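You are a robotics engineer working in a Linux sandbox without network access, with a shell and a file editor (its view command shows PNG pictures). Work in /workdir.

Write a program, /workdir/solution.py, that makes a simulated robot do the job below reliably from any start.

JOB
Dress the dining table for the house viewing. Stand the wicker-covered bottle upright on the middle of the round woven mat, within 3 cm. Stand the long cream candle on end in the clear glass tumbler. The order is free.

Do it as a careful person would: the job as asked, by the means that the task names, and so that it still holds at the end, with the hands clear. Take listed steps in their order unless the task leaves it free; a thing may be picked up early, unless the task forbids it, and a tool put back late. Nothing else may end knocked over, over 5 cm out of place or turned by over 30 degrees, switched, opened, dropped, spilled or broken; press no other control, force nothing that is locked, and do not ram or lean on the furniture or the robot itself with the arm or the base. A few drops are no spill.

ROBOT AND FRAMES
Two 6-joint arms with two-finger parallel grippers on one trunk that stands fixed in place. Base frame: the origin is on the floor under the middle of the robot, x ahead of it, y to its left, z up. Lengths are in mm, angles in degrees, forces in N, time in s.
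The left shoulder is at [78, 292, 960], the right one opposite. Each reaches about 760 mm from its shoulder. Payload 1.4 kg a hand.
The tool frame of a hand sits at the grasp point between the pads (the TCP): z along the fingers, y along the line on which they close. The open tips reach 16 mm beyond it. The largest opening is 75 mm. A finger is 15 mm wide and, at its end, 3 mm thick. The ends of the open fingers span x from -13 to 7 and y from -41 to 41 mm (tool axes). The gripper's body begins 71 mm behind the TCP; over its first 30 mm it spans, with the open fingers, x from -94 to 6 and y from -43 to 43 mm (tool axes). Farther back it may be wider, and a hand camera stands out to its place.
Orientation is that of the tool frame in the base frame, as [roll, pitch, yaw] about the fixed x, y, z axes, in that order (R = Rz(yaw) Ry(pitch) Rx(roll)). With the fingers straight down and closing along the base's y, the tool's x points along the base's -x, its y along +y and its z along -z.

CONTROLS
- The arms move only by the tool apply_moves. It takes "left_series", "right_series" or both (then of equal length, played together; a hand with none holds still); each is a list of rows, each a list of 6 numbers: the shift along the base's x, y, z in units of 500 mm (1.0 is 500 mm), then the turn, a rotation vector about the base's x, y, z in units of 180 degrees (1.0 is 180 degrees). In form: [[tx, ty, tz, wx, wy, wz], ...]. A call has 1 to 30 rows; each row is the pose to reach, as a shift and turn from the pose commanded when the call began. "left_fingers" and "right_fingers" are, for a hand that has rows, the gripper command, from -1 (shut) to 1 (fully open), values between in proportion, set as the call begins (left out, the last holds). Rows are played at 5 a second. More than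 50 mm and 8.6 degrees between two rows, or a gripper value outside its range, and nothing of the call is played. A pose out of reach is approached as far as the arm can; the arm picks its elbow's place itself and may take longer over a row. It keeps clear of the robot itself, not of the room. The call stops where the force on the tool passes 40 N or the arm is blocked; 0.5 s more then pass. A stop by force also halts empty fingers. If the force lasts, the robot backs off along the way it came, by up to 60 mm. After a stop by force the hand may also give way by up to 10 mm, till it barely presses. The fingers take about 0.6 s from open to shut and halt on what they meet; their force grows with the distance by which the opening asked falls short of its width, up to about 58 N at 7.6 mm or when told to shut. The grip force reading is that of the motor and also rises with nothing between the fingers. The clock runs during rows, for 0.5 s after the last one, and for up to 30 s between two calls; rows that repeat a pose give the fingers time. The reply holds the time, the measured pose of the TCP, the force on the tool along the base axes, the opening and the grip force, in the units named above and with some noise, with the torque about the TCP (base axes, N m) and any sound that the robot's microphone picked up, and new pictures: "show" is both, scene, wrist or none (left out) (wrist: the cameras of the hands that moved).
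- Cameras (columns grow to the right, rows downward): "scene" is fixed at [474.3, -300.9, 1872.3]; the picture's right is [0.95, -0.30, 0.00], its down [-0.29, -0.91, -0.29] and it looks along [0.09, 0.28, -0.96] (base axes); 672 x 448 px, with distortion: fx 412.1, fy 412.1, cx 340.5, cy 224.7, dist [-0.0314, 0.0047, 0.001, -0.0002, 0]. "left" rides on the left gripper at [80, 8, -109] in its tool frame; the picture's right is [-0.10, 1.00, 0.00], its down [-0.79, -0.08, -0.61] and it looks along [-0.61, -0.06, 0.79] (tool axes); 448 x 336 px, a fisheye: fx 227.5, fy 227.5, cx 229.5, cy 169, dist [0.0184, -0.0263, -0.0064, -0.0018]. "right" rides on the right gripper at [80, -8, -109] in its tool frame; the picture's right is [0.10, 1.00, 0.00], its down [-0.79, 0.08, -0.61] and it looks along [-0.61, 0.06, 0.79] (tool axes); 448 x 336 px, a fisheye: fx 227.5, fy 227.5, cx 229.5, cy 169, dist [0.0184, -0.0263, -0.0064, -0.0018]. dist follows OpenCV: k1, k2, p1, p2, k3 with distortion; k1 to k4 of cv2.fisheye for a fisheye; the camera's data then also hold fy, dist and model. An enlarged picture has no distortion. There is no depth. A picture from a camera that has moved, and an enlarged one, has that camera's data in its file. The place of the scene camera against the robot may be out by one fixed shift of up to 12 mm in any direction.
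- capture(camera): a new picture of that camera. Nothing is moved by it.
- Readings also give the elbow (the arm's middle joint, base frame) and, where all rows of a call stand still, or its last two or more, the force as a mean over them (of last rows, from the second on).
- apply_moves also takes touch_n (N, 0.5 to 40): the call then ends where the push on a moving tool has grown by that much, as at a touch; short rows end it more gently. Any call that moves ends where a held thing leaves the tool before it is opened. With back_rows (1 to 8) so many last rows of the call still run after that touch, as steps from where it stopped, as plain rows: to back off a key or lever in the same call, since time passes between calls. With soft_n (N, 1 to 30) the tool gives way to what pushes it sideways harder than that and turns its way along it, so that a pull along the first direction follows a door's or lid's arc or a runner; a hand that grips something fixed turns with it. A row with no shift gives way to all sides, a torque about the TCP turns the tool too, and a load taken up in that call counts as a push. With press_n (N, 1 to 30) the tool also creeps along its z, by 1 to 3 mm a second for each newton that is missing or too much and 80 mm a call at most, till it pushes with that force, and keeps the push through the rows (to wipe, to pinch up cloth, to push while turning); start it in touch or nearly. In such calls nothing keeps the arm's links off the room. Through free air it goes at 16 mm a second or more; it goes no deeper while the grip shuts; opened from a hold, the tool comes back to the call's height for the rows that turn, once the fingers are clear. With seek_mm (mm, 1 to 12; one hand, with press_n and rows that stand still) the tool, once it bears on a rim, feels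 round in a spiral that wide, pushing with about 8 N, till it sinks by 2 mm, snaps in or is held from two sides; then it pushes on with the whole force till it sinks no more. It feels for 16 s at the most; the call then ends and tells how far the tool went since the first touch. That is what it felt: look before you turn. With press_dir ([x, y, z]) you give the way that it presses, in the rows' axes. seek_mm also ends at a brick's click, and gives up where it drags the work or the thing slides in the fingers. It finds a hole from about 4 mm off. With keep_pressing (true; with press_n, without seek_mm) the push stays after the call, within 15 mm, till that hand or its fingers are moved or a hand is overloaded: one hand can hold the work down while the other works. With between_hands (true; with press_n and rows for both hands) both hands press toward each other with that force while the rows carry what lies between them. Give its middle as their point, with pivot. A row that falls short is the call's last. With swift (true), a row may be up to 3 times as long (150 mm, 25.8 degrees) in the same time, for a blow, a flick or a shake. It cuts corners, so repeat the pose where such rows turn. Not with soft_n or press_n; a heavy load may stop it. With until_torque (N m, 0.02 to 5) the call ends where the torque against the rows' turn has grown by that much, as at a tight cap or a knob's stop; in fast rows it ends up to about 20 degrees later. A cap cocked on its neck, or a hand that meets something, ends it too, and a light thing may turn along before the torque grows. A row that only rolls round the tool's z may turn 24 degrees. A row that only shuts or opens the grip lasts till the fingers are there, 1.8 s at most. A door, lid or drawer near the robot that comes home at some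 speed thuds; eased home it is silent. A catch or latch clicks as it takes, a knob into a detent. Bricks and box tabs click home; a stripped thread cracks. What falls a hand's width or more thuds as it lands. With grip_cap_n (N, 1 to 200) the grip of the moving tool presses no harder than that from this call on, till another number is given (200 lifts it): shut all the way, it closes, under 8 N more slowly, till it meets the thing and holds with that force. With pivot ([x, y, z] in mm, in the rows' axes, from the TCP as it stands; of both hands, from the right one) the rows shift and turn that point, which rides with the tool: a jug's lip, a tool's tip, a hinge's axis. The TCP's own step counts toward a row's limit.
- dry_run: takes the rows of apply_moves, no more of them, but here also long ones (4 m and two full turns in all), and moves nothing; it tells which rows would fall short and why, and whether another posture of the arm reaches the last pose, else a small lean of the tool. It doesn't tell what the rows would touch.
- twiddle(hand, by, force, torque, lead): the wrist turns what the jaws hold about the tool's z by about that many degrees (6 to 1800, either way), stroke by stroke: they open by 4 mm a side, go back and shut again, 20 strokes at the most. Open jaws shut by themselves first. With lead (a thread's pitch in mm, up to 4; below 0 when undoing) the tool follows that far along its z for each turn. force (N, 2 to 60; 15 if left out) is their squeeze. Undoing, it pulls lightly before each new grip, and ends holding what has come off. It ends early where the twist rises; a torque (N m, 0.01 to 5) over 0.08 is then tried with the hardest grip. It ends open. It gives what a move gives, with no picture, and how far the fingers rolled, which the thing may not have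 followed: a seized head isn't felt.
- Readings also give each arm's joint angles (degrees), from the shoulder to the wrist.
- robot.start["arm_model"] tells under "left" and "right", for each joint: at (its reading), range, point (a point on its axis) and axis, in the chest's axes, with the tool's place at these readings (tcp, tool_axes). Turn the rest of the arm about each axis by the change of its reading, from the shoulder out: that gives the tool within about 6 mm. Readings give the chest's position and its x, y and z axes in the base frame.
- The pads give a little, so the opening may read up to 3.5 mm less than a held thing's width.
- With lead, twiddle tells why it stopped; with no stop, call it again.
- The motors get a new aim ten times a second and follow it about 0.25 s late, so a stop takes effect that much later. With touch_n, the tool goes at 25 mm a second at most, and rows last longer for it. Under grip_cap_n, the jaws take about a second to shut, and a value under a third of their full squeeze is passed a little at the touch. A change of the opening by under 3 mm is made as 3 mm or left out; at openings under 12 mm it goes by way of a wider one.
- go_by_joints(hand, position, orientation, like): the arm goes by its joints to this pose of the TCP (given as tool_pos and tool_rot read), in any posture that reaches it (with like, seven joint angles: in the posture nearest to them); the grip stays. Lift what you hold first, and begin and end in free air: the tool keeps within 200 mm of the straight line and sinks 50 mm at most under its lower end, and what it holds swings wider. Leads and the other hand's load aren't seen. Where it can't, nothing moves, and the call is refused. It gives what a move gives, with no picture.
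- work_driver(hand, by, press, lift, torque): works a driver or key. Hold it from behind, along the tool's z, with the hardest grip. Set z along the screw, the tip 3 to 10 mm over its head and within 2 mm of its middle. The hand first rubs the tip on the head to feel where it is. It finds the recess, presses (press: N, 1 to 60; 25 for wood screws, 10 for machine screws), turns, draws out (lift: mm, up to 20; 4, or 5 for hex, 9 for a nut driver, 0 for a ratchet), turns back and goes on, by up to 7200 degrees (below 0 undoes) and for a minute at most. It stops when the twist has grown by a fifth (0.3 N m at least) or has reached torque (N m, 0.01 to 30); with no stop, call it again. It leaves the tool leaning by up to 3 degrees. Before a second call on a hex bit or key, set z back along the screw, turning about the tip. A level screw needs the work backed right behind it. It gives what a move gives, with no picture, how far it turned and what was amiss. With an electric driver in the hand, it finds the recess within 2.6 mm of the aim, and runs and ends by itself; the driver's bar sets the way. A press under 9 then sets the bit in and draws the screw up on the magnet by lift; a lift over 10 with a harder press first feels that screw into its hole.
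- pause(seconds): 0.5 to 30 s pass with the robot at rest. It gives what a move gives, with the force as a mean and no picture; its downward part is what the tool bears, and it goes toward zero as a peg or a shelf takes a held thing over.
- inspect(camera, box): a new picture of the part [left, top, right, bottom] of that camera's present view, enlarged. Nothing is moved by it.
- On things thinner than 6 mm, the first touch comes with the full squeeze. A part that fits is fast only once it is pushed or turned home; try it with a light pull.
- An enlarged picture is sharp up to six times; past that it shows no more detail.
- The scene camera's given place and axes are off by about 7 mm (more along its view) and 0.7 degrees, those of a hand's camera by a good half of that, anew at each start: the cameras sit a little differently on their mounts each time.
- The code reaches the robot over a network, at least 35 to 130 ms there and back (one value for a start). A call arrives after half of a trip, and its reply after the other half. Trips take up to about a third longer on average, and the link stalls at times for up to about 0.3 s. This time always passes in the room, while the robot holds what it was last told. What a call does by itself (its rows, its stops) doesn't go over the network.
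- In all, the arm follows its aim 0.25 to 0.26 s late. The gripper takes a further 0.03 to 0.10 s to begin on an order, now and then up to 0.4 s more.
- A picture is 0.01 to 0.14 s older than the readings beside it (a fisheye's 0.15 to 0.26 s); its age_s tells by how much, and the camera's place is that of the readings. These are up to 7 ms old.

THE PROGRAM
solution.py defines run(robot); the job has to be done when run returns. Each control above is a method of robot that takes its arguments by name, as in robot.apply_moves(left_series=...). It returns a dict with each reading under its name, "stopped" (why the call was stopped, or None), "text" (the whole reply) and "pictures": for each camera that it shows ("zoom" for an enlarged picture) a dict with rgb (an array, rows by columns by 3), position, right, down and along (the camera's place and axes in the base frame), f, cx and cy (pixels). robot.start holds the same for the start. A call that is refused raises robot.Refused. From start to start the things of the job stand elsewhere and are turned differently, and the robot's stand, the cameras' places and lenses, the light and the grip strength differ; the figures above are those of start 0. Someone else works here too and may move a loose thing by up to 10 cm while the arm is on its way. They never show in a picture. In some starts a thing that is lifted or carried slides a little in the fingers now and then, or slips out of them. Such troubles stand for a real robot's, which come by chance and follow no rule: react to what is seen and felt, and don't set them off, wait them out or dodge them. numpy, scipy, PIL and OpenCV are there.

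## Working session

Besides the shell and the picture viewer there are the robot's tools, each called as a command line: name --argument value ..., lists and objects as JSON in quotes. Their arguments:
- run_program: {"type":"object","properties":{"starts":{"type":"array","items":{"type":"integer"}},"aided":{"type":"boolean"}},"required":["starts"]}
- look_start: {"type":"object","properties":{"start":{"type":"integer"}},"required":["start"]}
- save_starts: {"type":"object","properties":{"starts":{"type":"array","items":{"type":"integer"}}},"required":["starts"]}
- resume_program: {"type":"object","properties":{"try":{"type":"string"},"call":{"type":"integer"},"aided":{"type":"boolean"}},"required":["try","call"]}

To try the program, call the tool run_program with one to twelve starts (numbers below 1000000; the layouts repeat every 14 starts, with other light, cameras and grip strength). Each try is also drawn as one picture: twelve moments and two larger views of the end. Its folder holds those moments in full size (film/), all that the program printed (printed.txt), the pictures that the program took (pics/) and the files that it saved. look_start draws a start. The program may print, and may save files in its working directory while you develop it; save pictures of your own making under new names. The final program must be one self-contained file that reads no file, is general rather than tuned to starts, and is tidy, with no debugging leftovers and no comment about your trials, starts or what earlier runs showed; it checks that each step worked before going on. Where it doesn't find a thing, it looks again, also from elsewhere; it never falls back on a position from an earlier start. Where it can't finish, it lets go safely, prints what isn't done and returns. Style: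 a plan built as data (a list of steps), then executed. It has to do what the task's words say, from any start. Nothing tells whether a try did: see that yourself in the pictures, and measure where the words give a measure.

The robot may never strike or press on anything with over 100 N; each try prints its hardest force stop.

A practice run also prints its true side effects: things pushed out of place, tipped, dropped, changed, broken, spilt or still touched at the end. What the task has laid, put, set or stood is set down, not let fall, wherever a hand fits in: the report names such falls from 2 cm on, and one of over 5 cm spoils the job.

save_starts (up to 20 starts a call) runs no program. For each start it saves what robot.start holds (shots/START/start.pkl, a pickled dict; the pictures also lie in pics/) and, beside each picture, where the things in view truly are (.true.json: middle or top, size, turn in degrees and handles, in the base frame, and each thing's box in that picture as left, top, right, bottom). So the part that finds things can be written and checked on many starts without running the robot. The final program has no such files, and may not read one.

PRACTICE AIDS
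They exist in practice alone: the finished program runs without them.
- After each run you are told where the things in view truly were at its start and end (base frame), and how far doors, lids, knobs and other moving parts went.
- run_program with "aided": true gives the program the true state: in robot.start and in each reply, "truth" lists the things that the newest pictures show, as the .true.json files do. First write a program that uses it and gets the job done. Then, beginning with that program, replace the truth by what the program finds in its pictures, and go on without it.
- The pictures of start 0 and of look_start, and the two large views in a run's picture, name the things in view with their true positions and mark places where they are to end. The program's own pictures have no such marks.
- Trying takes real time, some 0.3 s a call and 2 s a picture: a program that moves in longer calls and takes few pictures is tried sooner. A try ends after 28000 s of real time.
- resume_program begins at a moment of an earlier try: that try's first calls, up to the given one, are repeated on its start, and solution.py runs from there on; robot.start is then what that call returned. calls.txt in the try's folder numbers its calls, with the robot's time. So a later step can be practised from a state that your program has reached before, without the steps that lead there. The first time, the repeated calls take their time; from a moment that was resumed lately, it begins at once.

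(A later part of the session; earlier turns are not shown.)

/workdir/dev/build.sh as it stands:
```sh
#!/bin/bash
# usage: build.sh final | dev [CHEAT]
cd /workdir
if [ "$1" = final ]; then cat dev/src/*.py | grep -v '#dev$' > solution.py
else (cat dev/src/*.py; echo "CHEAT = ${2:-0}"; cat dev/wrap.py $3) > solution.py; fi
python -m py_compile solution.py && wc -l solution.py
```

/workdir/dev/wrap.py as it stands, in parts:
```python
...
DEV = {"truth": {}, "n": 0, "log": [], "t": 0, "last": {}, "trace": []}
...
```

```bash
cd /workdir && dev/build.sh dev 0 && cat dev/src/20_vision.py
```

```text
1592 solution.py

# ---------------------------------------------------------------- seeing

# Colour measures: weights on the logarithms of red, green and blue.
LIGHT = np.array([0.3, 0.4, 0.3])
RED = np.array([1.3, -0.3, 0.0])
YELLOW = np.array([-0.5, 1.0, -0.5])
GREEN = np.array([-1.0, 1.0, 0.0])
PALE = np.array([-1.0, 0.0, 1.0])
WAX = np.array([-0.5, 0.5, 0.75])
CREAM = np.array([-0.1, 1.0, -0.6])
IVORY = np.array([-0.7, 1.0, 0.0])
WICKER = np.array([1.0, 0.5, -1.0])
GLASS = GREEN - 0.7 * LIGHT

Candle = namedtuple("Candle", "foot axis")
Bottle = namedtuple("Bottle", "base handle")
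Neck = namedtuple("Neck", "point up")


class View:
    """A picture with its camera, which sits off its given place by `error`."""

    def __init__(self, picture, camera="scene", error=0.0):
        self.camera, self.error = camera, error
        self.position = np.array(picture["position"], float) + error
        self.axes = np.array([picture["right"], picture["down"], picture["along"]], float)
        self.focal = np.array([picture["f"], picture.get("fy", picture["f"])], float)
        self.centre = np.array([picture["cx"], picture["cy"]], float)
        self.dist, self.fisheye = picture.get("dist"), picture.get("model") == "fisheye"
        self.rgb = np.asarray(picture["rgb"])
        self.logs = np.log(cv2.GaussianBlur(self.rgb.astype(np.float32), (0, 0), 0.6) + 10.0)

    def project(self, points):
        x, y, z = np.moveaxis((points - self.position) @ self.axes.T, -1, 0)
        if self.fisheye:
            r = np.hypot(x, y) + 1e-9
            t = np.minimum(np.arctan2(r, z), 1.3)
            gain = t * np.polyval([*self.dist[::-1], 1.0], t * t) / r
            u, v = x * gain, y * gain
        else:
            u, v = x / np.maximum(z, 1.0), y / np.maximum(z, 1.0)
            if self.dist is not None:
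                k1, k2, p1, p2, k3 = self.dist
                r2 = np.minimum(u * u + v * v, 3.0)
                gain = np.polyval([k3, k2, k1, 1.0], r2)
                u, v = (u * gain + 2 * p1 * u * v + p2 * (r2 + 2 * u * u),
                        v * gain + 2 * p2 * u * v + p1 * (r2 + 2 * v * v))
        return self.centre + self.focal * np.stack([u, v], -1)

    def colour(self, points, image=None):
        """The log colour at which the points are seen; NaN outside the picture."""
        pixels = self.project(points).astype(np.float32)
        seen = cv2.remap(self.logs if image is None else image, pixels.reshape(-1, pixels.shape[-2], 2), None,
                         cv2.INTER_LINEAR, borderMode=cv2.BORDER_CONSTANT, borderValue=(np.nan,) * 3)
        return seen.reshape(*pixels.shape[:-1], 3)

    def step(self, points, outward, measure, widths, cap, unseen=0.0, least=-np.inf):
        """By how much a measure falls across an outline, from -1 to 1 at each of its points."""
        inside, outside = (np.maximum([self.colour(points + sign * w * outward) @ measure for w in widths], least)
                           for sign in (-1, 1))
        return np.nan_to_num(np.tanh((inside - outside) / cap), nan=unseen).mean(0)

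    def shade(self):
        """The redness under which a spot counts as the robot's dark hand."""
        return np.percentile(self.logs @ RED, 60) - 0.55

    def box(self, points):
        """The part of the picture that holds the points."""
        pixels = self.project(points)
        size = np.array(self.rgb.shape[1::-1], float)
        half = np.minimum(max(np.ptp(pixels, axis=0).max(), 30.0), size) / 2
        middle = np.clip((pixels.min(0) + pixels.max(0)) / 2, half, size - half)
        return [*map(float, middle - half), *map(float, middle + half)]


class Plan:
    """A level grid over the robot's end of the table, on which pictures are searched."""

    def __init__(self, cell):
        self.cell = cell
        self.x, self.y = np.arange(160.0, 900.0, cell)[:, None], np.arange(-660.0, 720.0, cell)[None, :]

    def of(self, view, z):
        return view.colour(vec(self.x, self.y, z))

    def ring(self, layer, inner, outer):
        """The mean of a layer between two radii round every cell."""
        offsets = np.arange(-int(outer / self.cell) - 1, int(outer / self.cell) + 2) * self.cell
        r = np.hypot(offsets[:, None], offsets[None, :])
        kernel = np.clip(np.minimum(r - inner, outer - r) / self.cell + 0.5, 0, 1)
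        layer = np.nan_to_num(layer, nan=np.nanmedian(layer)).astype(np.float32)
        return cv2.filter2D(layer, -1, kernel / kernel.sum(), borderType=cv2.BORDER_REPLICATE)

    def away_from(self, point):
        return np.hypot(self.x - point[0], self.y - point[1])

    def peaks(self, score, count, z):
        score = np.nan_to_num(score, nan=-np.inf)
        for _ in range(count):
            i, j = np.unravel_index(np.argmax(score), score.shape)
            point = vec(self.x[i, 0], self.y[0, j], z)
            yield point, (i, j)
            score = np.where(self.away_from(point) < 60, -np.inf, score)


def ramp(value, start, width):
    return np.clip(np.nan_to_num((value - start) / width), 0.0, 1.0)


def shifted(layer, di, dj):
    return cv2.warpAffine(layer, np.array([[1, 0, -dj], [0, 1, -di]], float), layer.shape[1::-1],
                          borderMode=cv2.BORDER_REPLICATE)


def finger_outline(opening):
    """Points round the fingers as the hand camera sees them, and the outward direction at each, in the tool frame."""
    back, up = np.linspace(2.0, 50.0, 17), np.linspace(3.0, 40.0, 12)
    thickness = 3.0 + 0.13 * back + 0.29 * np.maximum(back - 24.0, 0.0)
    edges = [(vec(7.0, thickness, 16.0 - back), (0.0, 1.0, 0.3)),
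             (vec(-8.0 - 0.67 * up, 0.0, 16.0 - up), (0.0, -1.0, 0.0)),
             (vec(np.linspace(5.0, -7.0, 4), 0.0, 16.0), (0.0, -1.0, 0.0)),
             (vec(7.0, [1.5] * 4, 16.0), (0.6, 0.0, 0.8))]
    points = np.vstack([points for points, _ in edges]) + [0.0, opening / 2, 0.0]
    outward = unit(np.vstack([np.tile(outward, (len(points), 1)) for points, outward in edges]))
    return (np.vstack([part, part * [1.0, -1.0, 1.0]]) for part in (points, outward))


def fit_fingers(view, tcp, axes, opening):
    """How far the hand camera sits off its given place, in the tool frame, told by where it sees the fingers."""
    points, outward = finger_outline(opening)

    def score(rows, widths):
        edges = view.step(tcp + (points - rows[:, None]) @ axes.T, outward @ axes.T, -LIGHT, widths, 0.3)
        return edges.mean(-1) - 1e-4 * np.square(rows).sum(-1)

    start = maximise(lambda rows: score(rows, (2.0, 4.0)), np.zeros(3), [4, 4, 5], 8)[0]
    return maximise(lambda rows: score(rows, (0.4, 1.0)), start, [1.5] * 3, 10)


def guess_mats(view):
    plan = Plan(4.0)
    yellow = plan.of(view, MAT_Z) @ YELLOW
    inside = plan.ring(yellow, MAT_RADIUS - 25, MAT_RADIUS - 5)
    return [p for p, _ in plan.peaks(inside - plan.ring(yellow, MAT_RADIUS + 5, MAT_RADIUS + 25), 2, MAT_Z)]


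def fit_mat(view, guess):
    """The mat's middle, from its yellow rim."""
    outward = heading(np.arange(0.0, 360.0, 2.5))

    def score(rows):
        rim = vec(rows[:, :1], rows[:, 1:2], MAT_Z - 2) + rows[:, 2:, None] * outward
        return view.step(rim, outward, YELLOW, (3, 8), 0.1).mean(-1)

    (x, y, radius), quality = maximise(score, [*guess[:2], MAT_RADIUS], [7, 7, 3], 10, 120)
    return vec(x, y, MAT_Z), quality * (abs(radius - MAT_RADIUS) < 12)


def table_room(view, mat):
    """A function that tells how far inside the table's edge points are; the top is nearly as red as the mat."""
    plan = Plan(4.0)
    pale = plan.of(view, TABLE_Z) @ PALE
    paler = np.nan_to_num(pale - np.nanmedian(pale[plan.away_from(mat) < MAT_RADIUS]), nan=1.0)
    top = plan.ring(paler, -9, 8) < 0.42
    top = cv2.morphologyEx(top.astype(np.uint8), cv2.MORPH_CLOSE, np.ones((11, 11), np.uint8))
    room = cv2.distanceTransform(np.pad(top, 1), cv2.DIST_L2, 5)[1:-1, 1:-1] * plan.cell
    return RegularGridInterpolator((plan.x[:, 0], plan.y[0]), room.astype(float), bounds_error=False, fill_value=0.0)


def guess_tumblers(view):
    """Places with a thin dark ring at the height of the tumbler's rim."""
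    plan = Plan(2.0)
    light = np.nan_to_num(plan.of(view, TUMBLER_RIM_Z) @ LIGHT, nan=3.0).astype(np.float32)
    arcs = []
    for angle in np.arange(0.0, 180.0, 7.5):
        di, dj = heading(angle)[:2] / plan.cell
        smooth = (light + shifted(light, -3 * dj, 3 * di) + shifted(light, 3 * dj, -3 * di)) / 3
        line = np.minimum(shifted(smooth, 6 * di, 6 * dj), shifted(smooth, -6 * di, -6 * dj)) - smooth
        line = np.clip(line, -0.08, 0.08)
        arcs += [shifted(line, r * di, r * dj) for r in (TUMBLER_RADIUS, -TUMBLER_RADIUS)]
    return [p for p, _ in plan.peaks(np.mean(arcs, 0), 4, TUMBLER_RIM_Z)]


def fit_tumbler(view, guess):
    """The middle of the tumbler's rim, of which the dark hand may hide a part."""
    outward, shade = heading(np.arange(0.0, 360.0, 5.0)), view.shade()

    def score(rows):
        rim = vec(rows[:, :1], rows[:, 1:2], TUMBLER_RIM_Z) + rows[:, 2:, None] * outward
        line, *beside = (view.colour(rim + w * outward) for w in (0, -4, 4))
        lit = ramp(np.min(np.dot(beside, RED), 0), shade, 0.2)
        dark = np.nan_to_num(np.tanh((np.min(np.dot(beside, LIGHT), 0) - line @ LIGHT) / 0.1))
        return dot(lit, dark) / (0.7 * lit.sum(-1) + 0.3 * len(outward))

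    (x, y, radius), quality = maximise(score, [*guess[:2], TUMBLER_RADIUS], [4, 4, 0.7], 10, 160)
    return vec(x, y, TUMBLER_RIM_Z), quality * (abs(radius - TUMBLER_RADIUS) < 3)


def guess_bottles(view):
    """Places with a green stopper over dark glass in a ring of wicker."""
    plan = Plan(3.0)
    stopper = plan.of(view, TABLE_Z + BOTTLE_HEIGHT)
    shoulder, basket = plan.of(view, TABLE_Z + BASKET_HEIGHT + 25), plan.of(view, TABLE_Z + BASKET_HEIGHT)
    green = np.minimum(stopper @ GREEN, stopper @ YELLOW - 0.1)
    score = (2 * plan.ring(green, -9, 17) + plan.ring(shoulder @ GREEN, 30, 60)
             - plan.ring(basket @ GREEN, BASKET_RADIUS - 10, BASKET_RADIUS))
    return [p for p, _ in plan.peaks(score, 3, TABLE_Z)]


def fit_bottle(view, guess):
    """The upright bottle's base and the azimuth of its handle."""
    outward = heading(np.arange(0.0, 360.0, 7.5))

    def score(rows):
        base = vec(rows[:, :1], rows[:, 1:], guess[2])
        stopper = base + (BOTTLE_HEIGHT - 6) * UP + STOPPER_RADIUS * outward
        basket = base + (BASKET_HEIGHT + 5) * UP + (BASKET_RADIUS - 12) * outward
        return (0.7 * view.step(stopper, outward, GREEN, (1.5, 4), 0.15)
                + 0.3 * view.step(basket, outward, -WICKER, (7,), 0.5)).mean(-1)

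    (x, y), quality = maximise(score, guess[:2], [5, 5], 8, 100)
    base = vec(x, y, guess[2])
    return Bottle(base, handle_azimuth(view, base)), quality


def handle_azimuth(view, base):
    """Which way the handle points, told by its cane and by the round label next to it."""
    azimuths = np.arange(0.0, 360.0, 3.0)[:, None]
    reach, height = np.transpose(HANDLE_PATH)
    path = base + reach[:, None] * heading(azimuths) + height[:, None] * UP
    side = unit(np.cross(np.gradient(path, axis=1), path - view.position))
    cane = np.mean([view.colour(path + w * side) for w in (-2, 2)], 0) @ WICKER
    beside = np.maximum(*[view.colour(path + w * side) @ WICKER for w in (-11, 11)])
    out = heading(azimuths + LABEL_TURN)
    label = base + LABEL_PLACE[0] * out + LABEL_PLACE[1] * UP
    outward = mix(mix(out, -UP, LABEL_SLOPE), np.cross(UP, out), np.arange(0.0, 360.0, 22.5))
    edge = view.step(label + LABEL_RADIUS * outward, outward, WICKER, (5,), 0.6)
    facing = ramp(dot(mix(UP, out, LABEL_SLOPE), unit(view.position - label))[:, 0], 0.15, 0.22)
    seen = np.nan_to_num(np.tanh((cane - beside) / 0.5)).mean(-1) + 3 * facing * (edge.mean(-1) - 0.35)
    return azimuths[np.argmax(seen), 0]


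def candle_outline(view, foot, axis):
    """Points round the candle as the camera sees it, with the outward direction at each; the last 14 are its ends."""
    foot, axis = foot[:, None], axis[:, None]
    heights, radii = np.transpose(CANDLE_PROFILE)
    along = np.linspace(10.0, CANDLE_LENGTH - 10.0, 28)
    middle = foot + along[:, None] * axis
    side = unit(np.cross(axis, middle - view.position))
    radius = np.interp(along, heights, radii)[:, None]
    points, outward = [middle + radius * side, middle - radius * side], [side, -side]
    for end, sign, rings in ((0, -1, slice(0, 3)), (-1, 1, slice(-3, None))):
        across = side[:, end, None]
        beyond = sign * unit(np.cross(middle[:, end, None] - view.position, across))
        normal = mix(beyond, across, np.linspace(-60.0, 60.0, 7))
        rise = dot(normal, axis)[..., None]
        radial = normal - rise * axis
        ring = np.argmax(rise * heights[rings] + norm(radial)[..., None] * radii[rings], -1)[..., None]
        points.append(foot + heights[rings][ring] * axis + radii[rings][ring] * unit(radial))
        outward.append(normal)
    return np.concatenate(points, 1), np.concatenate(outward, 1)


def guess_candles(view):
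    """Long pale streaks at the height of the table top."""
    plan = Plan(3.0)
    seen = np.nan_to_num(plan.of(view, TABLE_Z + 12), nan=3.0)
    layers = [(seen @ measure).astype(np.float32) for measure in (LIGHT, PALE)]
    angles, scores = np.arange(0.0, 180.0, 4.0), []
    for angle in angles:
        di, dj = heading(angle + 90)[:2] * 18 / plan.cell
        streak = np.minimum(*[gain * (layer - np.maximum(shifted(layer, di, dj), shifted(layer, -di, -dj)))
                              for gain, layer in zip((1, 2), layers)])
        kernel = np.zeros((81, 81), np.float32)
        ends = [np.round(40 + s * heading(angle)[1::-1] * CANDLE_LENGTH / 2 / plan.cell) for s in (1, -1)]
        cv2.line(kernel, *[tuple(map(int, end)) for end in ends], 1.0, 2)
        scores.append(cv2.filter2D(np.clip(streak, -0.1, 0.4), -1, kernel / kernel.sum()))
    guesses = []
    for middle, cell in plan.peaks(np.max(scores, 0), 2, TABLE_Z + 10):
        axis = heading(angles[np.argmax(scores, 0)[cell]])
        guesses.append(Candle(middle - axis * CANDLE_LENGTH / 2, axis))
    return guesses


def fit_lying_candle(view, guess):
    """The lying candle; its taper tells the foot from the wick."""
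    middle = guess.foot + guess.axis * CANDLE_LENGTH / 2
    across = np.cross(UP, guess.axis)

    def pose(rows):
        axis = heading(rows[:, 2])
        return middle + rows[:, :1] * guess.axis + rows[:, 1:2] * across - axis * CANDLE_LENGTH / 2, axis

    def score(rows):
        return view.step(*candle_outline(view, *pose(rows)), WAX, (1.5, 4), 0.5).mean(-1)

    fits = [maximise(score, [0, 0, azimuth_of(guess.axis) + flip], [10, 4, 2], 12, 120) for flip in (0, 180)]
    row, quality = best_of(fits)
    foot, axis = pose(row[None])
    return Candle(foot[0], axis[0]), quality


def fit_near_candle(view, guess, whole):
    """The lying candle as a hand camera sees it, whose own height and lean are unsure.

    Only a view of the whole candle is searched widely, and tells where along its line it lies.
    """
    middle = guess.foot + guess.axis * CANDLE_LENGTH / 2
    axes = np.array([guess.axis, np.cross(UP, guess.axis), UP])
    doubt = np.array([0.0 if whole else 0.001, 0.0, 0.00004, 0.0, 0.0006])

    def pose(rows):
        axis = mix(mix(axes[0], axes[1], rows[:, 3]), UP, rows[:, 4])
        return middle + rows[:, :3] @ axes - axis * CANDLE_LENGTH / 2, axis

    def score(rows, widths=(1.0, 2.5)):
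        edges = view.step(*candle_outline(view, *pose(rows)), WAX, widths, 0.4, unseen=0.3)
        return 0.6 * edges[:, :-14].mean(-1) + 0.4 * edges[:, -14:].mean(-1) - np.square(rows) @ doubt

    start = np.zeros(5)
    if whole:
        grid = np.array(list(product(range(-96, 97, 8), range(-110, 111, 5), [0], range(-18, 19, 4), [0])), float)
        start = grid[np.argmax(score(grid, (6.0,)))]
    start = maximise(lambda rows: score(rows, (2.5, 5.0)), start, [8, 4, 10, 3, 2], 10)[0]
    row, quality = maximise(score, start, [4, 1.5, 6, 1, 2], 14)
    axis = mix(axes[0], axes[1], row[3])
    return Candle(middle + row[:3] @ axes - axis * CANDLE_LENGTH / 2, axis), quality


def fit_upright_candle(view, guess, lean):
    """A candle on end, off plumb by about `lean`, whose foot's height is known.

    Its dark wick proves the fit; the dark hand may hide parts of it.
    """
    ray, backdrop = unit(guess - view.position), np.median(view.logs @ CREAM) - 0.05
    shade, wood = view.shade(), np.percentile(view.logs @ IVORY, 15) + 0.11
    size = int(view.focal[0] * 4.0 / norm(guess + CANDLE_LENGTH * UP - view.position)) | 1
    disc = cv2.getStructuringElement(cv2.MORPH_ELLIPSE, (size + 2, size + 2))
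    specks = cv2.dilate(cv2.morphologyEx(view.logs, cv2.MORPH_BLACKHAT, disc), disc, iterations=2)

    def pose(rows):
        foot = guess + vec(rows[:, 0], rows[:, 1], 0.0)
        return foot, unit(guess + vec(rows[:, 2], rows[:, 3], CANDLE_LENGTH) - foot)

    def marks(foot, axis, widths):
        """How sharp the outline is, how much of it is in plain view, and how clear the wick is."""
        points, outward = candle_outline(view, foot, axis)
        inside, outside = (view.colour(points + w * outward) for w in (-2.0, 2.0))
        edges = view.step(points, outward, CREAM, widths, 0.07, least=backdrop)
        edges = np.clip(edges, -0.2, ramp(inside @ IVORY, wood, 0.08))
        lit = ramp(inside @ RED, shade, 0.2)
        weights = lit * (0.3 + 0.7 * ramp(outside @ RED, shade, 0.2)) / 14.0
        weights[:, :-14] *= (0.15 + 1.5 * norm(np.cross(axis, ray)))[:, None]
        wick = ramp(view.colour(foot + CANDLE_LENGTH * axis, specks) @ LIGHT, 0.0, 0.45)
        extent = weights.sum(-1)
        return dot(weights, edges) / (extent + 0.05), extent, wick * ramp(lit[:, -7:].mean(-1), 0.0, 0.6)

    def score(rows, widths):
        foot, axis = pose(rows)
        sharpness, extent, wick = marks(foot, axis, widths)
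        return extent * (sharpness - 0.35) + 0.3 * wick - 0.06 * np.degrees(norm(flat(axis))) / lean

    rows = np.random.default_rng(0).standard_t(4, (16000, 4)) * [18.0, 18.0, 4.0 * lean, 4.0 * lean]
    rows[:, 2:] += rows[:, :2]
    rows, fits = rows[np.argsort(-score(rows, (5.0,)))], []
    for _ in range(10):
        row = maximise(lambda rows: score(rows, (2.0, 5.0)), rows[0], [7.0] * 4, 8, 160)[0]
        fits.append(maximise(lambda rows: score(rows, (0.8, 2.0)), row, [3.0] * 4, 8, 120))
        rows = rows[np.minimum(norm(rows - rows[0]), norm(rows - fits[-1][0])) > 14.0]
    foot, axis = pose(best_of(fits)[0][None])
    sharpness, _, wick = np.ravel(marks(foot, axis, (0.8, 2.0)))
    return Candle(foot[0], axis[0]), sharpness * wick


def neck_outline(view, neck, up):
    """Points round the bottle's neck, shoulder and stopper as the camera sees these."""
    neck, up = neck[:, None], up[:, None]
    heights = np.concatenate([np.linspace(-36.0, 4.0, 14), np.linspace(25.0, 42.0, 8)])
    profile = np.transpose(NECK_PROFILE)
    radius = np.interp(heights, *profile)
    slope = (np.interp(heights + 2, *profile) - np.interp(heights - 2, *profile)) / 4
    middle = neck + heights[:, None] * up
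    rise = dot(view.position - middle, up)
    toward = view.position - middle - rise[..., None] * up
    graze = np.degrees(np.arccos(np.clip((radius + slope * rise) / norm(toward), -1, 1)))
    toward = unit(toward)
    points, outward = [], []
    for sign in (1, -1):
        radial = mix(toward, np.cross(up, toward), sign * graze)
        points.append(middle + radius[:, None] * radial)
        outward.append(unit(radial - slope[:, None] * up))
    top_edge = toward[:, -1:] * np.where(rise[:, -1:, None] > 0, -1.0, 1.0)
    radial = mix(top_edge, np.cross(up, top_edge), np.linspace(-65.0, 65.0, 16))
    points.append(neck + NECK_PROFILE[-1][0] * up + NECK_PROFILE[-1][1] * radial)
    outward.append(unit(up + 0.5 * radial))
    return np.concatenate(points, 1), np.concatenate(outward, 1)


def collar_outline(view, neck, up):
    """Points round the near half of the wicker ring on the bottle's neck."""
    centre, up = (neck + COLLAR_RISE * up)[:, None], up[:, None]
    across = unit(np.cross(up, view.position - centre))
    toward = np.cross(across, up)
    rounds = np.concatenate([np.linspace(-105.0, -75.0, 7), np.linspace(-65.0, 65.0, 10), np.linspace(75.0, 105.0, 7),
                             np.linspace(-45.0, 45.0, 8)])
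    middle = centre + COLLAR_RADIUS * mix(toward, across, rounds)
    outward = unit(np.cross(view.position - middle, mix(toward, across, rounds + 90.0)))
    outward[:, -8:] *= -1
    return middle + COLLAR_CANE * outward, outward


def neck_edges(view, neck, up, widths):
    return np.hstack([view.step(*neck_outline(view, neck, up), GLASS, widths, 0.3),
                      view.step(*collar_outline(view, neck, up), -PALE, widths, 0.25)])


def sight_axes(view, point):
    ahead = unit(point - view.position)
    across = unit(np.cross(UP, ahead))
    return np.array([ahead, across, np.cross(ahead, across)])


def guess_neck(view, guess):
    """Search beside the guess, at its distance, for the bottle's neck."""
    necks = guess + np.array(list(product([0], range(-120, 121, 4), range(-60, 61, 4)))) @ sight_axes(view, guess)
    return necks[np.argmax(neck_edges(view, necks, np.tile(UP, (len(necks), 1)), (3.0,)).mean(-1))]


def fit_neck(view, guess, handle, trust):
    """The point on the bottle's axis where its neck is gripped; `trust` is that in the guess's distance."""
    axes = sight_axes(view, guess)
    reach, height = np.linspace(HANDLE_PATH[:-1], HANDLE_PATH[1:], 4).reshape(-1, 2).T
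    cane = reach[:, None] * heading(handle) + (height[:, None] - NECK_HEIGHT) * UP

    def pose(rows):
        return guess + rows[:, :3] @ axes, unit(UP + np.radians(rows[:, 3:]) @ axes[:2])

    def score(rows):
        return neck_edges(view, *pose(rows), widths)[:, seen].mean(-1) - np.square(rows) @ [trust, 0, 0, 2e-4, 2e-4]

    row = np.zeros(5)
    for widths, spread, rounds in (((2.0, 4.0), [12, 3, 3, 3, 3], 8), ((0.8, 2.0), [6, 1, 1, 3, 2], 14)):
        neck, up = pose(row[None])
        points = np.vstack([outline(view, neck, up)[0][0] for outline in (neck_outline, collar_outline)])
        seen = norm(np.cross(neck + cane - view.position, unit(points - view.position)[:, None])).min(-1) > 8.5
        row, quality = maximise(score, row, spread, rounds)
    return Neck(*(part[0] for part in pose(row[None]))), quality
```

run_program --starts '[252,224,1011,1015,142,267,268,269]' --aided true

```text
start 252: the program ran to its end; ended at 224 s after 173 calls; force stops 0; side effects: none; picture: runs/042_start252/film.png
truly, at the start (base frame, mm): wicker demijohn middle [649.0, -340.0, 883.0], turned -90.0 degrees; round seagrass mat middle [607.0, -44.0, 759.0], turned -90.0 degrees; dinner candle middle [643.0, 356.0, 761.0], turned 73.0 degrees; tumbler middle [515.0, 302.0, 796.0], turned 102.0 degrees; green stopper middle [650.0, -340.0, 1014.0], turned -90.0 degrees
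truly, at the end (base frame, mm): wicker demijohn middle [604.0, -41.0, 895.0], turned -73.0 degrees; round seagrass mat middle [608.0, -43.0, 759.0], turned -90.0 degrees; dinner candle middle [566.0, 378.0, 882.0], turned 110.0 degrees; tumbler middle [560.0, 373.0, 796.0], turned 101.0 degrees
trouble: the tumbler may have been moved

start 224: the program ran to its end; ended at 224 s after 171 calls; force stops 0; side effects: none; picture: runs/042_start224/film.png
truly, at the start (base frame, mm): wicker demijohn middle [649.0, -340.0, 883.0], turned -90.0 degrees; round seagrass mat middle [607.0, -44.0, 759.0], turned -90.0 degrees; dinner candle middle [643.0, 356.0, 761.0], turned 73.0 degrees; tumbler middle [515.0, 302.0, 796.0], turned 102.0 degrees; green stopper middle [650.0, -340.0, 1014.0], turned -90.0 degrees; woven place mat middle [631.0, -11.0, 753.0], its own corners [[483.0, -226.0, 753.0], [788.0, -226.0, 753.0], [769.0, 205.0, 753.0], [463.0, 187.0, 753.0]], 97% lying open
truly, at the end (base frame, mm): wicker demijohn middle [618.0, -46.0, 895.0], turned -63.0 degrees; round seagrass mat middle [612.0, -39.0, 759.0], turned -88.0 degrees; dinner candle middle [522.0, 306.0, 882.0], turned 168.0 degrees; tumbler middle [515.0, 302.0, 796.0], turned 102.0 degrees
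trouble: the tumbler may have been moved

start 1011: the program ran to its end; ended at 197 s after 158 calls; force stops 0; side effects: none; picture: runs/042_start1011/film.png
truly, at the start (base frame, mm): wicker demijohn middle [451.0, -340.0, 883.0], turned 44.0 degrees; round seagrass mat middle [541.0, 8.0, 759.0], turned -91.0 degrees; dinner candle middle [565.0, 324.0, 761.0], turned 14.0 degrees; tumbler middle [496.0, 496.0, 796.0], turned 169.0 degrees; green stopper middle [450.0, -339.0, 1014.0], turned 44.0 degrees; padded stool middle [115.0, -575.0, 331.0], turned -98.0 degrees; woven place mat middle [549.0, 26.0, 752.0], its own corners [[409.0, -202.0, 753.0], [690.0, -183.0, 753.0], [691.0, 246.0, 753.0], [382.0, 218.0, 753.0]], 93% lying open
truly, at the end (base frame, mm): wicker demijohn middle [549.0, 16.0, 895.0], turned 108.0 degrees; round seagrass mat middle [541.0, 9.0, 759.0], turned -91.0 degrees; dinner candle middle [496.0, 499.0, 882.0], turned 140.0 degrees; tumbler middle [496.0, 496.0, 796.0], turned 169.0 degrees; green stopper middle [548.0, 16.0, 1027.0], turned 108.0 degrees

start 1015: the program ran to its end; ended at 128 s after 102 calls; force stops 0; side effects: none; picture: runs/042_start1015/film.png
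truly, at the start (base frame, mm): wicker demijohn middle [524.0, -376.0, 883.0], turned 83.0 degrees; round seagrass mat middle [576.0, 8.0, 759.0], turned 1.0 degrees; dinner candle middle [484.0, 276.0, 761.0], turned 179.0 degrees; tumbler middle [589.0, 454.0, 796.0], turned 59.0 degrees; green stopper middle [523.0, -376.0, 1014.0], turned 83.0 degrees; padded stool middle [165.0, -625.0, 331.0], turned -98.0 degrees
truly, at the end (base frame, mm): wicker demijohn middle [563.0, 15.0, 895.0], turned 128.0 degrees; round seagrass mat middle [575.0, 8.0, 759.0], turned 1.0 degrees; dinner candle middle [592.0, 461.0, 882.0], turned 136.0 degrees; tumbler middle [589.0, 454.0, 796.0], turned 59.0 degrees; green stopper middle [563.0, 14.0, 1027.0], turned 128.0 degrees

start 142: the program ran to its end; ended at 238 s after 169 calls; force stops 0; side effects: none; picture: runs/042_start142/film.png
truly, at the start (base frame, mm): wicker demijohn middle [499.0, -290.0, 883.0], turned -90.0 degrees; round seagrass mat middle [443.0, 8.0, 759.0], turned 175.0 degrees; dinner candle middle [529.0, 364.0, 761.0], turned 12.0 degrees; tumbler middle [383.0, 483.0, 796.0], turned -120.0 degrees; green stopper middle [500.0, -290.0, 1014.0], turned -90.0 degrees; woven place mat middle [495.0, 35.0, 752.0], its own corners [[350.0, -176.0, 753.0], [649.0, -179.0, 753.0], [633.0, 249.0, 753.0], [328.0, 220.0, 753.0]], 94% lying open
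truly, at the end (base frame, mm): wicker demijohn middle [440.0, 11.0, 895.0], turned -55.0 degrees; round seagrass mat middle [444.0, 9.0, 759.0], turned 176.0 degrees; dinner candle middle [385.0, 486.0, 882.0], turned 139.0 degrees; tumbler middle [383.0, 483.0, 796.0], turned -120.0 degrees; green stopper middle [441.0, 12.0, 1026.0], turned -55.0 degrees
trouble: the tumbler may have been moved

start 267: the program ran to its end; ended at 196 s after 156 calls; force stops 0; side effects: none; picture: runs/042_start267/film.png
truly, at the start (base frame, mm): wicker demijohn middle [412.0, -342.0, 883.0], turned -93.0 degrees; round seagrass mat middle [541.0, 8.0, 759.0], turned -91.0 degrees; dinner candle middle [567.0, 296.0, 761.0], turned -11.0 degrees; tumbler middle [516.0, 511.0, 796.0], turned -173.0 degrees; green stopper middle [413.0, -342.0, 1014.0], turned -93.0 degrees; woven place mat middle [549.0, 26.0, 752.0], its own corners [[409.0, -202.0, 753.0], [690.0, -183.0, 753.0], [691.0, 246.0, 753.0], [382.0, 218.0, 753.0]], 93% lying open
truly, at the end (base frame, mm): wicker demijohn middle [547.0, 7.0, 895.0], turned -71.0 degrees; round seagrass mat middle [543.0, 9.0, 759.0], turned -91.0 degrees; dinner candle middle [519.0, 513.0, 882.0], turned 162.0 degrees; tumbler middle [516.0, 511.0, 796.0], turned -173.0 degrees; green stopper middle [547.0, 7.0, 1027.0], turned -71.0 degrees

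start 268: the program ran to its end; ended at 221 s after 173 calls; force stops 0; side effects: none; picture: runs/042_start268/film.png
truly, at the start (base frame, mm): wicker demijohn middle [499.0, -290.0, 883.0], turned -90.0 degrees; round seagrass mat middle [443.0, 8.0, 759.0], turned 175.0 degrees; dinner candle middle [529.0, 364.0, 761.0], turned 12.0 degrees; tumbler middle [383.0, 483.0, 796.0], turned -120.0 degrees; green stopper middle [500.0, -290.0, 1014.0], turned -90.0 degrees; woven place mat middle [495.0, 35.0, 752.0], its own corners [[350.0, -176.0, 753.0], [649.0, -179.0, 753.0], [633.0, 249.0, 753.0], [328.0, 220.0, 753.0]], 94% lying open
truly, at the end (base frame, mm): wicker demijohn middle [442.0, 11.0, 895.0], turned -56.0 degrees; round seagrass mat middle [444.0, 9.0, 759.0], turned 175.0 degrees; dinner candle middle [387.0, 481.0, 882.0], turned 136.0 degrees; tumbler middle [383.0, 483.0, 796.0], turned -120.0 degrees; green stopper middle [443.0, 11.0, 1026.0], turned -56.0 degrees
trouble: the tumbler may have been moved

start 269: the program ran to its end; ended at 197 s after 156 calls; force stops 0; side effects: none; picture: runs/042_start269/film.png
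truly, at the start (base frame, mm): wicker demijohn middle [451.0, -340.0, 883.0], turned 44.0 degrees; round seagrass mat middle [541.0, 8.0, 759.0], turned -91.0 degrees; dinner candle middle [565.0, 324.0, 761.0], turned 14.0 degrees; tumbler middle [496.0, 496.0, 796.0], turned 169.0 degrees; green stopper middle [450.0, -339.0, 1014.0], turned 44.0 degrees; padded stool middle [115.0, -575.0, 331.0], turned -98.0 degrees; woven place mat middle [549.0, 26.0, 752.0], its own corners [[409.0, -202.0, 753.0], [690.0, -183.0, 753.0], [691.0, 246.0, 753.0], [382.0, 218.0, 753.0]], 93% lying open
truly, at the end (base frame, mm): wicker demijohn middle [533.0, 10.0, 895.0], turned 98.0 degrees; round seagrass mat middle [542.0, 9.0, 759.0], turned -91.0 degrees; dinner candle middle [500.0, 494.0, 882.0], turned -142.0 degrees; tumbler middle [496.0, 496.0, 796.0], turned 169.0 degrees; green stopper middle [532.0, 10.0, 1027.0], turned 98.0 degrees
```

```bash
cd /workdir && for s in 224 268; do echo == $s; cut -c1-170 runs/042_start$s/notes.txt | grep -v "fingers\|neck \[" | head -90; done
```

```text
== 224
   #3 t7       TRUE candle [643.0, 356.0, 761.0] 73.00 0 [750.0, 772.0]
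   #3 t7       TRUE demi [649.0, -340.0, 883.0] -90.00 0 [750.0, 1016.0]
   #3 t7       TRUE tumbler [515.0, 302.0, 796.0] 102.00 0 [750.0, 842.0]
   #3 t7       TRUE seagrass [607.0, -44.0, 759.0] -90.00 0 [756.0, 762.0]
   #3 t7       TRUE stopper [650.0, -340.0, 1014.0] -90.00 0 [1000.0, 1028.0]
   #3 t7 spot mat [620.9 -51.7 762. ] 0.60
   #4 t7 spot bottle ([ 656.7 -343.4  750. ] 189.00) 0.74
   #5 t7 spot tumbler [530.5 294.  842. ] 1.00
   #6 t7 in tumbler [ 95.8 -56.3   0. ] [-2.4 31.7] 0.05
   #7 t7 spot candle ([624.2 233.1 760. ] [0.3 1.  0. ]) 0.98
   #7 t7 direct (150.00 -1.00 10.00) 0.30
   #7 t7 relay (120.00 1.00 -24.00) [460.  197.3 760. ] -90.00
pick the candle up
   #9 t18 near candle [649.3 351.2 775.7] 69.53 0.91
   #11 t18 check rim [-1.4 -2.6  0. ] 0.39
trouble: the tumbler may have been moved
   #16 t27 spot mat [620.7 -51.8 762. ] 0.59
   #17 t27 spot bottle ([ 656.4 -343.1  750. ] 189.00) 0.73
   #18 t27 spot tumbler [530.5 294.  842. ] 1.00
   #19 t27 in tumbler [ 95.1 -56.1   0. ] [-1.1 33.8] 0.04
   #20 t27 spot candle ([624.2 233.  760. ] [0.3 1.  0. ]) 0.98
   #20 t27 direct (150.00 -1.00 10.00) 0.30
   #20 t27 relay (120.00 1.00 -24.00) [460.  197.3 760. ] -90.00
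pick the candle up
   #22 t39 near candle [648.8 351.  777. ] 69.61 0.90
   #24 t39 check rim [0.9 1.5 0. ] 0.37
   #24 t39 roll 21.00 offset [-11.    3.3   0. ]
   #26 t45 near candle [640.9 354.8 774.4] 69.21 0.75
   #28 t47 near candle [640.5 355.8 773.1] 69.09 0.77
   #37 t55 lags [ 4.  4.  4.  5.  4.  5.  6.  9. 13.]
   #44 t62 lags [ 5.  5.  8.  8. 12. 16.]
   #45 t63 touch [636.  357.7 778.4] 120.16
check the tumbler's place
   #48 t67       TRUE candle [634.0, 356.0, 846.0] 73.00 2 [833.0, 859.0]
   #49 t67 check rim [-0.2 -0.1  0. ] 1.00
lay the candle where it can be taken for standing
   #64 t87 lags [18. 18. 18. 18. 18. 17. 19. 20. 20. 20. 22. 25. 28.]
   #65 t88 touch [449.5 198.8 774.3] -8.00
   #70 t98       TRUE candle [447.0, 204.0, 761.0] -88.00 18 [747.0, 775.0]
   #70 t98 spot mat [621.  -51.3 762. ] 0.59
   #71 t98 spot bottle ([ 656.4 -342.5  750. ] 189.00) 0.74
   #72 t98 spot tumbler [530.5 294.  842. ] 1.00
   #73 t98 in tumbler [-70.1  17.    0. ] [ -3.5 -25.4] 0.05
   #74 t98 spot candle ([460.2 316.2 760. ] [ 0. -1.  0.]) 0.98
   #74 t98 direct (135.00 1.00 10.00) 22.00
pick the candle up
   #76 t108 near candle [452.2 198.9 766.6] -89.90 0.94
   #78 t108 check rim [-1.1  0.1  0. ] 0.83
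   #78 t108 roll 0.00 offset [-12.6   2.6   0. ]
   #80 t112 near candle [452.5 197.3 762.8] -89.86 0.82
   #82 t114 near candle [450.3 195.9 759.1] -89.84 0.81
   #92 t123 lags [ 8.  8.  8.  7.  8.  8.  8.  9. 13. 16.]
   #93 t124 touch [452.7 180.  771.9] 135.90
hold the candle upright over the tumbler
   #95 t129 azimuth -35.47
lower the candle into the tumbler
   #97 t134       TRUE candle [520.0, 293.0, 1014.0] 41.00 87 [892.0, 1135.0]
   #98 t134 rim [0.3 0.2 0. ] 0.75
   #98 t134 held candle [ 5.7 15.8 -0. ] [4.6 3. ] 0.79 foot z 899.50
   #102 t140       TRUE candle [516.0, 302.0, 1012.0] 151.00 91 [891.0, 1133.0]
   #103 t140 rim [-0.6 -1.1  0. ] 0.85
   #103 t140 held candle [-1.  -0.5 -0. ] [-0.1  0.2] 0.82 foot z 899.50
   #137 t170 lags [ 2.  2.  2.  2.  2.  2.  2.  2.  2.  2.  2.  3.  2.  2.  1.  2.  3.  2.  2.  2.  2.  2.  1.  2.  2.  2.  1.  1.  2.  2.  2.  1.  4.  7. 11.]
   #138 t171 touch [505.7 311.6 908.4] 768.40
set the candle plumb
   #139 t171       TRUE candle [520.0, 304.0, 882.0] -176.00 93 [761.0, 1004.0]
   #140 t171 rim [0.3 1.4 0. ] 0.86
   #140 t171 held candle [-14.1  -2.4   0. ] [-2.8 -0.5] 0.84 foot z 762.00
   #142 t175       TRUE candle [524.0, 306.0, 882.0] 156.00 91 [762.0, 1003.0]
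   #143 t175 rim [ 0.6 -0.5  0. ] 0.78
   #143 t175 held candle [-10.7  -3.3   0. ] [0.2 0. ] 0.85 foot z 762.00
let go of the candle
   #148 t187       TRUE candle [522.0, 306.0, 882.0] 168.00 92 [761.0, 1003.0]
   #148 t187 spot mat [621.1 -51.2 762. ] 0.59
   #149 t187 spot bottle ([ 656.6 -343.6  750. ] 189.00) 0.73
   #150 t187 spot tumbler [531.  294.5 842. ] 0.93
   #151 t187 in tumbler [10.4  3.   0. ] [-0.6  0.1] 0.92
   #151 t187 bottle off by [  35.5 -292.3   -0. ]
   #151 t187 bottle side right 3.80 handle -174.80
reach for the bottle
grip the bottle's neck
   #163 t208 opening 37.10
set the bottle on the mat
   #164 t214 landed [-2.4  0.  15.7] heading 24.66 37.10
let go of the bottle
   #168 t223       TRUE demi [618.0, -46.0, 895.0] -63.00 0 [762.0, 1028.0]
   #168 t223       TRUE seagrass [612.0, -39.0, 759.0] -88.00 0 [756.0, 762.0]
   #168 t223       TRUE stopper [619.0, -45.0, 1027.0] -63.00 0 [1013.0, 1041.0]
   #168 t223 spot mat [626.4 -46.3 762. ] 0.58
   #169 t223 spot bottle ([632.1 -54.2 750. ] 219.00) 0.87
== 268
   #3 t6       TRUE candle [529.0, 364.0, 761.0] 12.00 0 [750.0, 772.0]
   #3 t6       TRUE demi [499.0, -290.0, 883.0] -90.00 0 [750.0, 1016.0]
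   #3 t6       TRUE tumbler [383.0, 483.0, 796.0] -120.00 0 [750.0, 842.0]
   #3 t6       TRUE seagrass [443.0, 8.0, 759.0] 175.00 0 [756.0, 762.0]
   #3 t6       TRUE stopper [500.0, -290.0, 1014.0] -90.00 0 [1000.0, 1028.0]
   #3 t6 spot mat [446.5 -17.9 762. ] 0.62
   #4 t6 spot bottle ([ 505.4 -313.2  750. ] 189.00) 0.86
   #5 t6 spot tumbler [391.7 460.2 842. ] 0.99
   #6 t6 in tumbler [176.3  -7.7   0. ] [ 0. -0.] 0.00
   #7 t6 spot candle ([421.5 319.  760. ] [1.  0.2 0. ]) 0.93
   #7 t6 direct (135.00 -1.00 10.00) -20.94
   #7 t6 relay (100.00 1.00 -12.00) [565.  316.9 760. ] -90.00
pick the candle up
   #9 t23 near candle [523.4 362.9 759.7] 10.92 0.94
   #11 t23 check rim [-0.4  1.4  0. ] 0.81
   #11 t23 roll 0.00 offset [-16.   21.1  -0. ]
   #13 t26 near candle [523.7 365.  758.4] 11.04 0.80
   #16 t29 near candle [523.6 364.4 757.8] 11.09 0.80
   #27 t39 lags [ 6.  6.  6.  7.  7.  7.  6.  6.  7. 11. 14.]
   #28 t40 touch [504.1 360.6 765.8] 100.10
check the tumbler's place
   #31 t44       TRUE candle [520.0, 365.0, 850.0] 12.00 6 [833.0, 866.0]
   #32 t44 check rim [-10.8  -0.5   0. ] 0.05
trouble: the tumbler may have been moved
   #36 t50       TRUE candle [253.0, 300.0, 1108.0] 0.00 33 [1032.0, 1184.0]
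   #36 t50 spot mat [446.7 -17.4 762. ] 0.63
   #37 t50 spot bottle ([ 505.5 -312.8  750. ] 189.00) 0.86
   #38 t50 spot tumbler [391.3 460.1 842. ] 0.99
   #38 t50 relay (100.00 1.00 -12.00) [565.  316.9 760. ] -90.00
lay the candle where it can be taken for standing
   #52 t71 lags [ 6.  6.  3.  4.  4.  3.  4.  4.  3.  2.  4.  5.  9. 12.]
   #53 t72 touch [547.7 357.5 766.5] -8.00
   #58 t83       TRUE candle [552.0, 336.0, 762.0] -90.00 11 [748.0, 775.0]
   #58 t83 spot mat [446.5 -17.9 762. ] 0.62
   #59 t83 spot bottle ([ 505.6 -313.2  750. ] 189.00) 0.86
   #60 t83 spot tumbler [391.3 460.1 842. ] 0.99
   #61 t83 in tumbler [  17.1 -206.1    0. ] [-0. -0.] 0.00
   #62 t83 spot candle ([559.8 433.1 760. ] [ 0. -1.  0.]) 0.93
   #62 t83 direct (135.00 -1.00 31.00) 18.10
pick the candle up
   #64 t93 near candle [551.  326.  769.7] -91.48 0.92
   #66 t93 check rim [-0. -0.  0.] 0.99
   #66 t93 roll -8.00 offset [-8.7 12.9  0. ]
   #68 t96 near candle [548.2 327.4 769.3] -91.46 0.78
   #70 t98 near candle [548.4 329.  767.1] -91.43 0.79
   #84 t111 lags [ 4.  4.  5.  6.  4.  6.  5.  3.  3.  7. 10. 14.]
   #90 t117 lags [ 4.  4.  6. 10. 14.]
   #91 t118 touch [547.1 314.8 768.6] 134.19
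hold the candle upright over the tumbler
   #93 t122 azimuth -31.78
lower the candle into the tumbler
   #95 t127       TRUE candle [382.0, 482.0, 1034.0] -9.00 89 [913.0, 1155.0]
   #96 t127 rim [0.1 0.1 0. ] 0.93
   #96 t127 held candle [ 5.4 -2.5 -0. ] [2.1 0.1] 0.82 foot z 910.30
   #100 t133       TRUE candle [382.0, 478.0, 1032.0] 175.00 91 [911.0, 1152.0]
   #101 t133 rim [-0.3  1.1  0. ] 0.89
   #101 t133 held candle [ 0.2  2.2 -0. ] [-0.1  0.7] 0.81 foot z 908.10
   #139 t165 lags [11. 11. 11. 13. 13. 12. 12. 11. 11. 11. 11. 11. 12. 12. 13. 13. 12. 13. 12. 12. 12. 12. 13. 13. 13. 13. 13. 12. 13. 13. 11. 12. 13. 13. 13. 13. 12. 16.
   #140 t166 touch [380.9 476.2 897.9] 757.90
set the candle plumb
   #141 t166       TRUE candle [384.0, 478.0, 883.0] -170.00 91 [761.0, 1004.0]
   #142 t166 rim [ 0.1 -0.8  0. ] 0.91
   #142 t166 held candle [-5.4  4.7  0. ] [-1.4 -0.1] 0.85 foot z 762.00
   #144 t170       TRUE candle [386.0, 478.0, 883.0] -171.00 91 [762.0, 1003.0]
   #145 t170 rim [0.9 0.1 0. ] 0.91
   #145 t170 held candle [-4.8  5.3  0. ] [-0.7  0.1] 0.87 foot z 762.00
let go of the candle
   #150 t185       TRUE candle [387.0, 481.0, 882.0] 136.00 92 [761.0, 1003.0]
   #150 t185 spot mat [446.2 -17.7 762. ] 0.62
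   #151 t185 spot bottle ([ 505.6 -312.8  750. ] 189.00) 0.86
   #152 t185 spot tumbler [391.8 459.9 842. ] 0.90
   #153 t185 in tumbler [ 4.6 -4.4  0. ] [-0.4  1.8] 0.85
   #153 t185 bottle off by [  59.4 -295.2   -0. ]
   #153 t185 bottle side right 4.37 handle -175.37
reach for the bottle
grip the bottle's neck
   #165 t204 opening 37.20
set the bottle on the mat
   #166 t211 landed [-1.5 -1.4 14.2] heading 39.00 37.20
let go of the bottle
   #170 t220       TRUE demi [442.0, 11.0, 895.0] -56.00 0 [762.0, 1028.0]
   #170 t220       TRUE stopper [443.0, 11.0, 1026.0] -56.00 0 [1012.0, 1040.0]
   #170 t220 spot mat [447.1 -17.2 762. ] 0.62
   #171 t220 spot bottle ([447.9  -9.  750. ] 222.00) 0.87
   #172 t220 spot tumbler [391.9 460.  842. ] 0.90
   #173 t220 in tumbler [ 5.  -5.3  0. ] [-0.4  1.7] 0.85
   #173 t220 bottle off by [2.7 7.5 0. ]
The table is dressed.
```

```bash
cd /workdir && cat > dev/x_end.py <<'EOF'
# the first relaying is made with an end grip
STATE = {"first": True}
_choose_relaying = choose_relaying
def choose_relaying(chain, grips, taking, *a):
    job = DEV["job"]; k = int(abs(job.robot.start["left_tool_pos"][0]) * 10 + abs(job.robot.start["right_tool_pos"][1]) * 10)
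    if STATE["first"] and len(grips) > 1:
        for n in range(4):
            want = (30, 190, 55, 165)[(k + n) % 4]
            out = _choose_relaying(chain, grips, np.where(grips[:, 0] == want, taking, -1.0), *a)
            if out: return out
    return _choose_relaying(chain, grips, taking, *a)
_lay = lay_candle
def lay_candle(*a):
    STATE["first"] = False; _lay(*a)
EOF
dev/build.sh dev 3 dev/x_end.py; grep -h "relay" runs/037_*/notes.txt runs/042_*/notes.txt 2>/dev/null | head -30
```

```text
1606 solution.py
   #7 t7 relay (100.00 1.00 -12.00) [385.  342.9 760. ] 90.00
   #7 t6 relay (100.00 1.00 -12.00) [519.2 362.8 760. ] 105.00
   #20 t33 relay (100.00 1.00 -12.00) [519.2 362.8 760. ] 105.00
   #7 t7 relay (120.00 1.00 -24.00) [460.  197.3 760. ] -90.00
   #20 t27 relay (120.00 1.00 -24.00) [460.  197.3 760. ] -90.00
   #7 t7 relay (120.00 1.00 -24.00) [430.  197.1 760. ] -90.00
   #20 t30 relay (55.00 -1.00 -12.00) [445.  243.1 760. ] 90.00
   #7 t6 relay (100.00 1.00 -12.00) [370. 323. 760.] 90.00
   #7 t6 relay (100.00 1.00 -12.00) [565.  316.9 760. ] -90.00
   #38 t50 relay (100.00 1.00 -12.00) [565.  316.9 760. ] -90.00
   #7 t7 relay (100.00 1.00 -12.00) [385. 323. 760.] 90.00
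```

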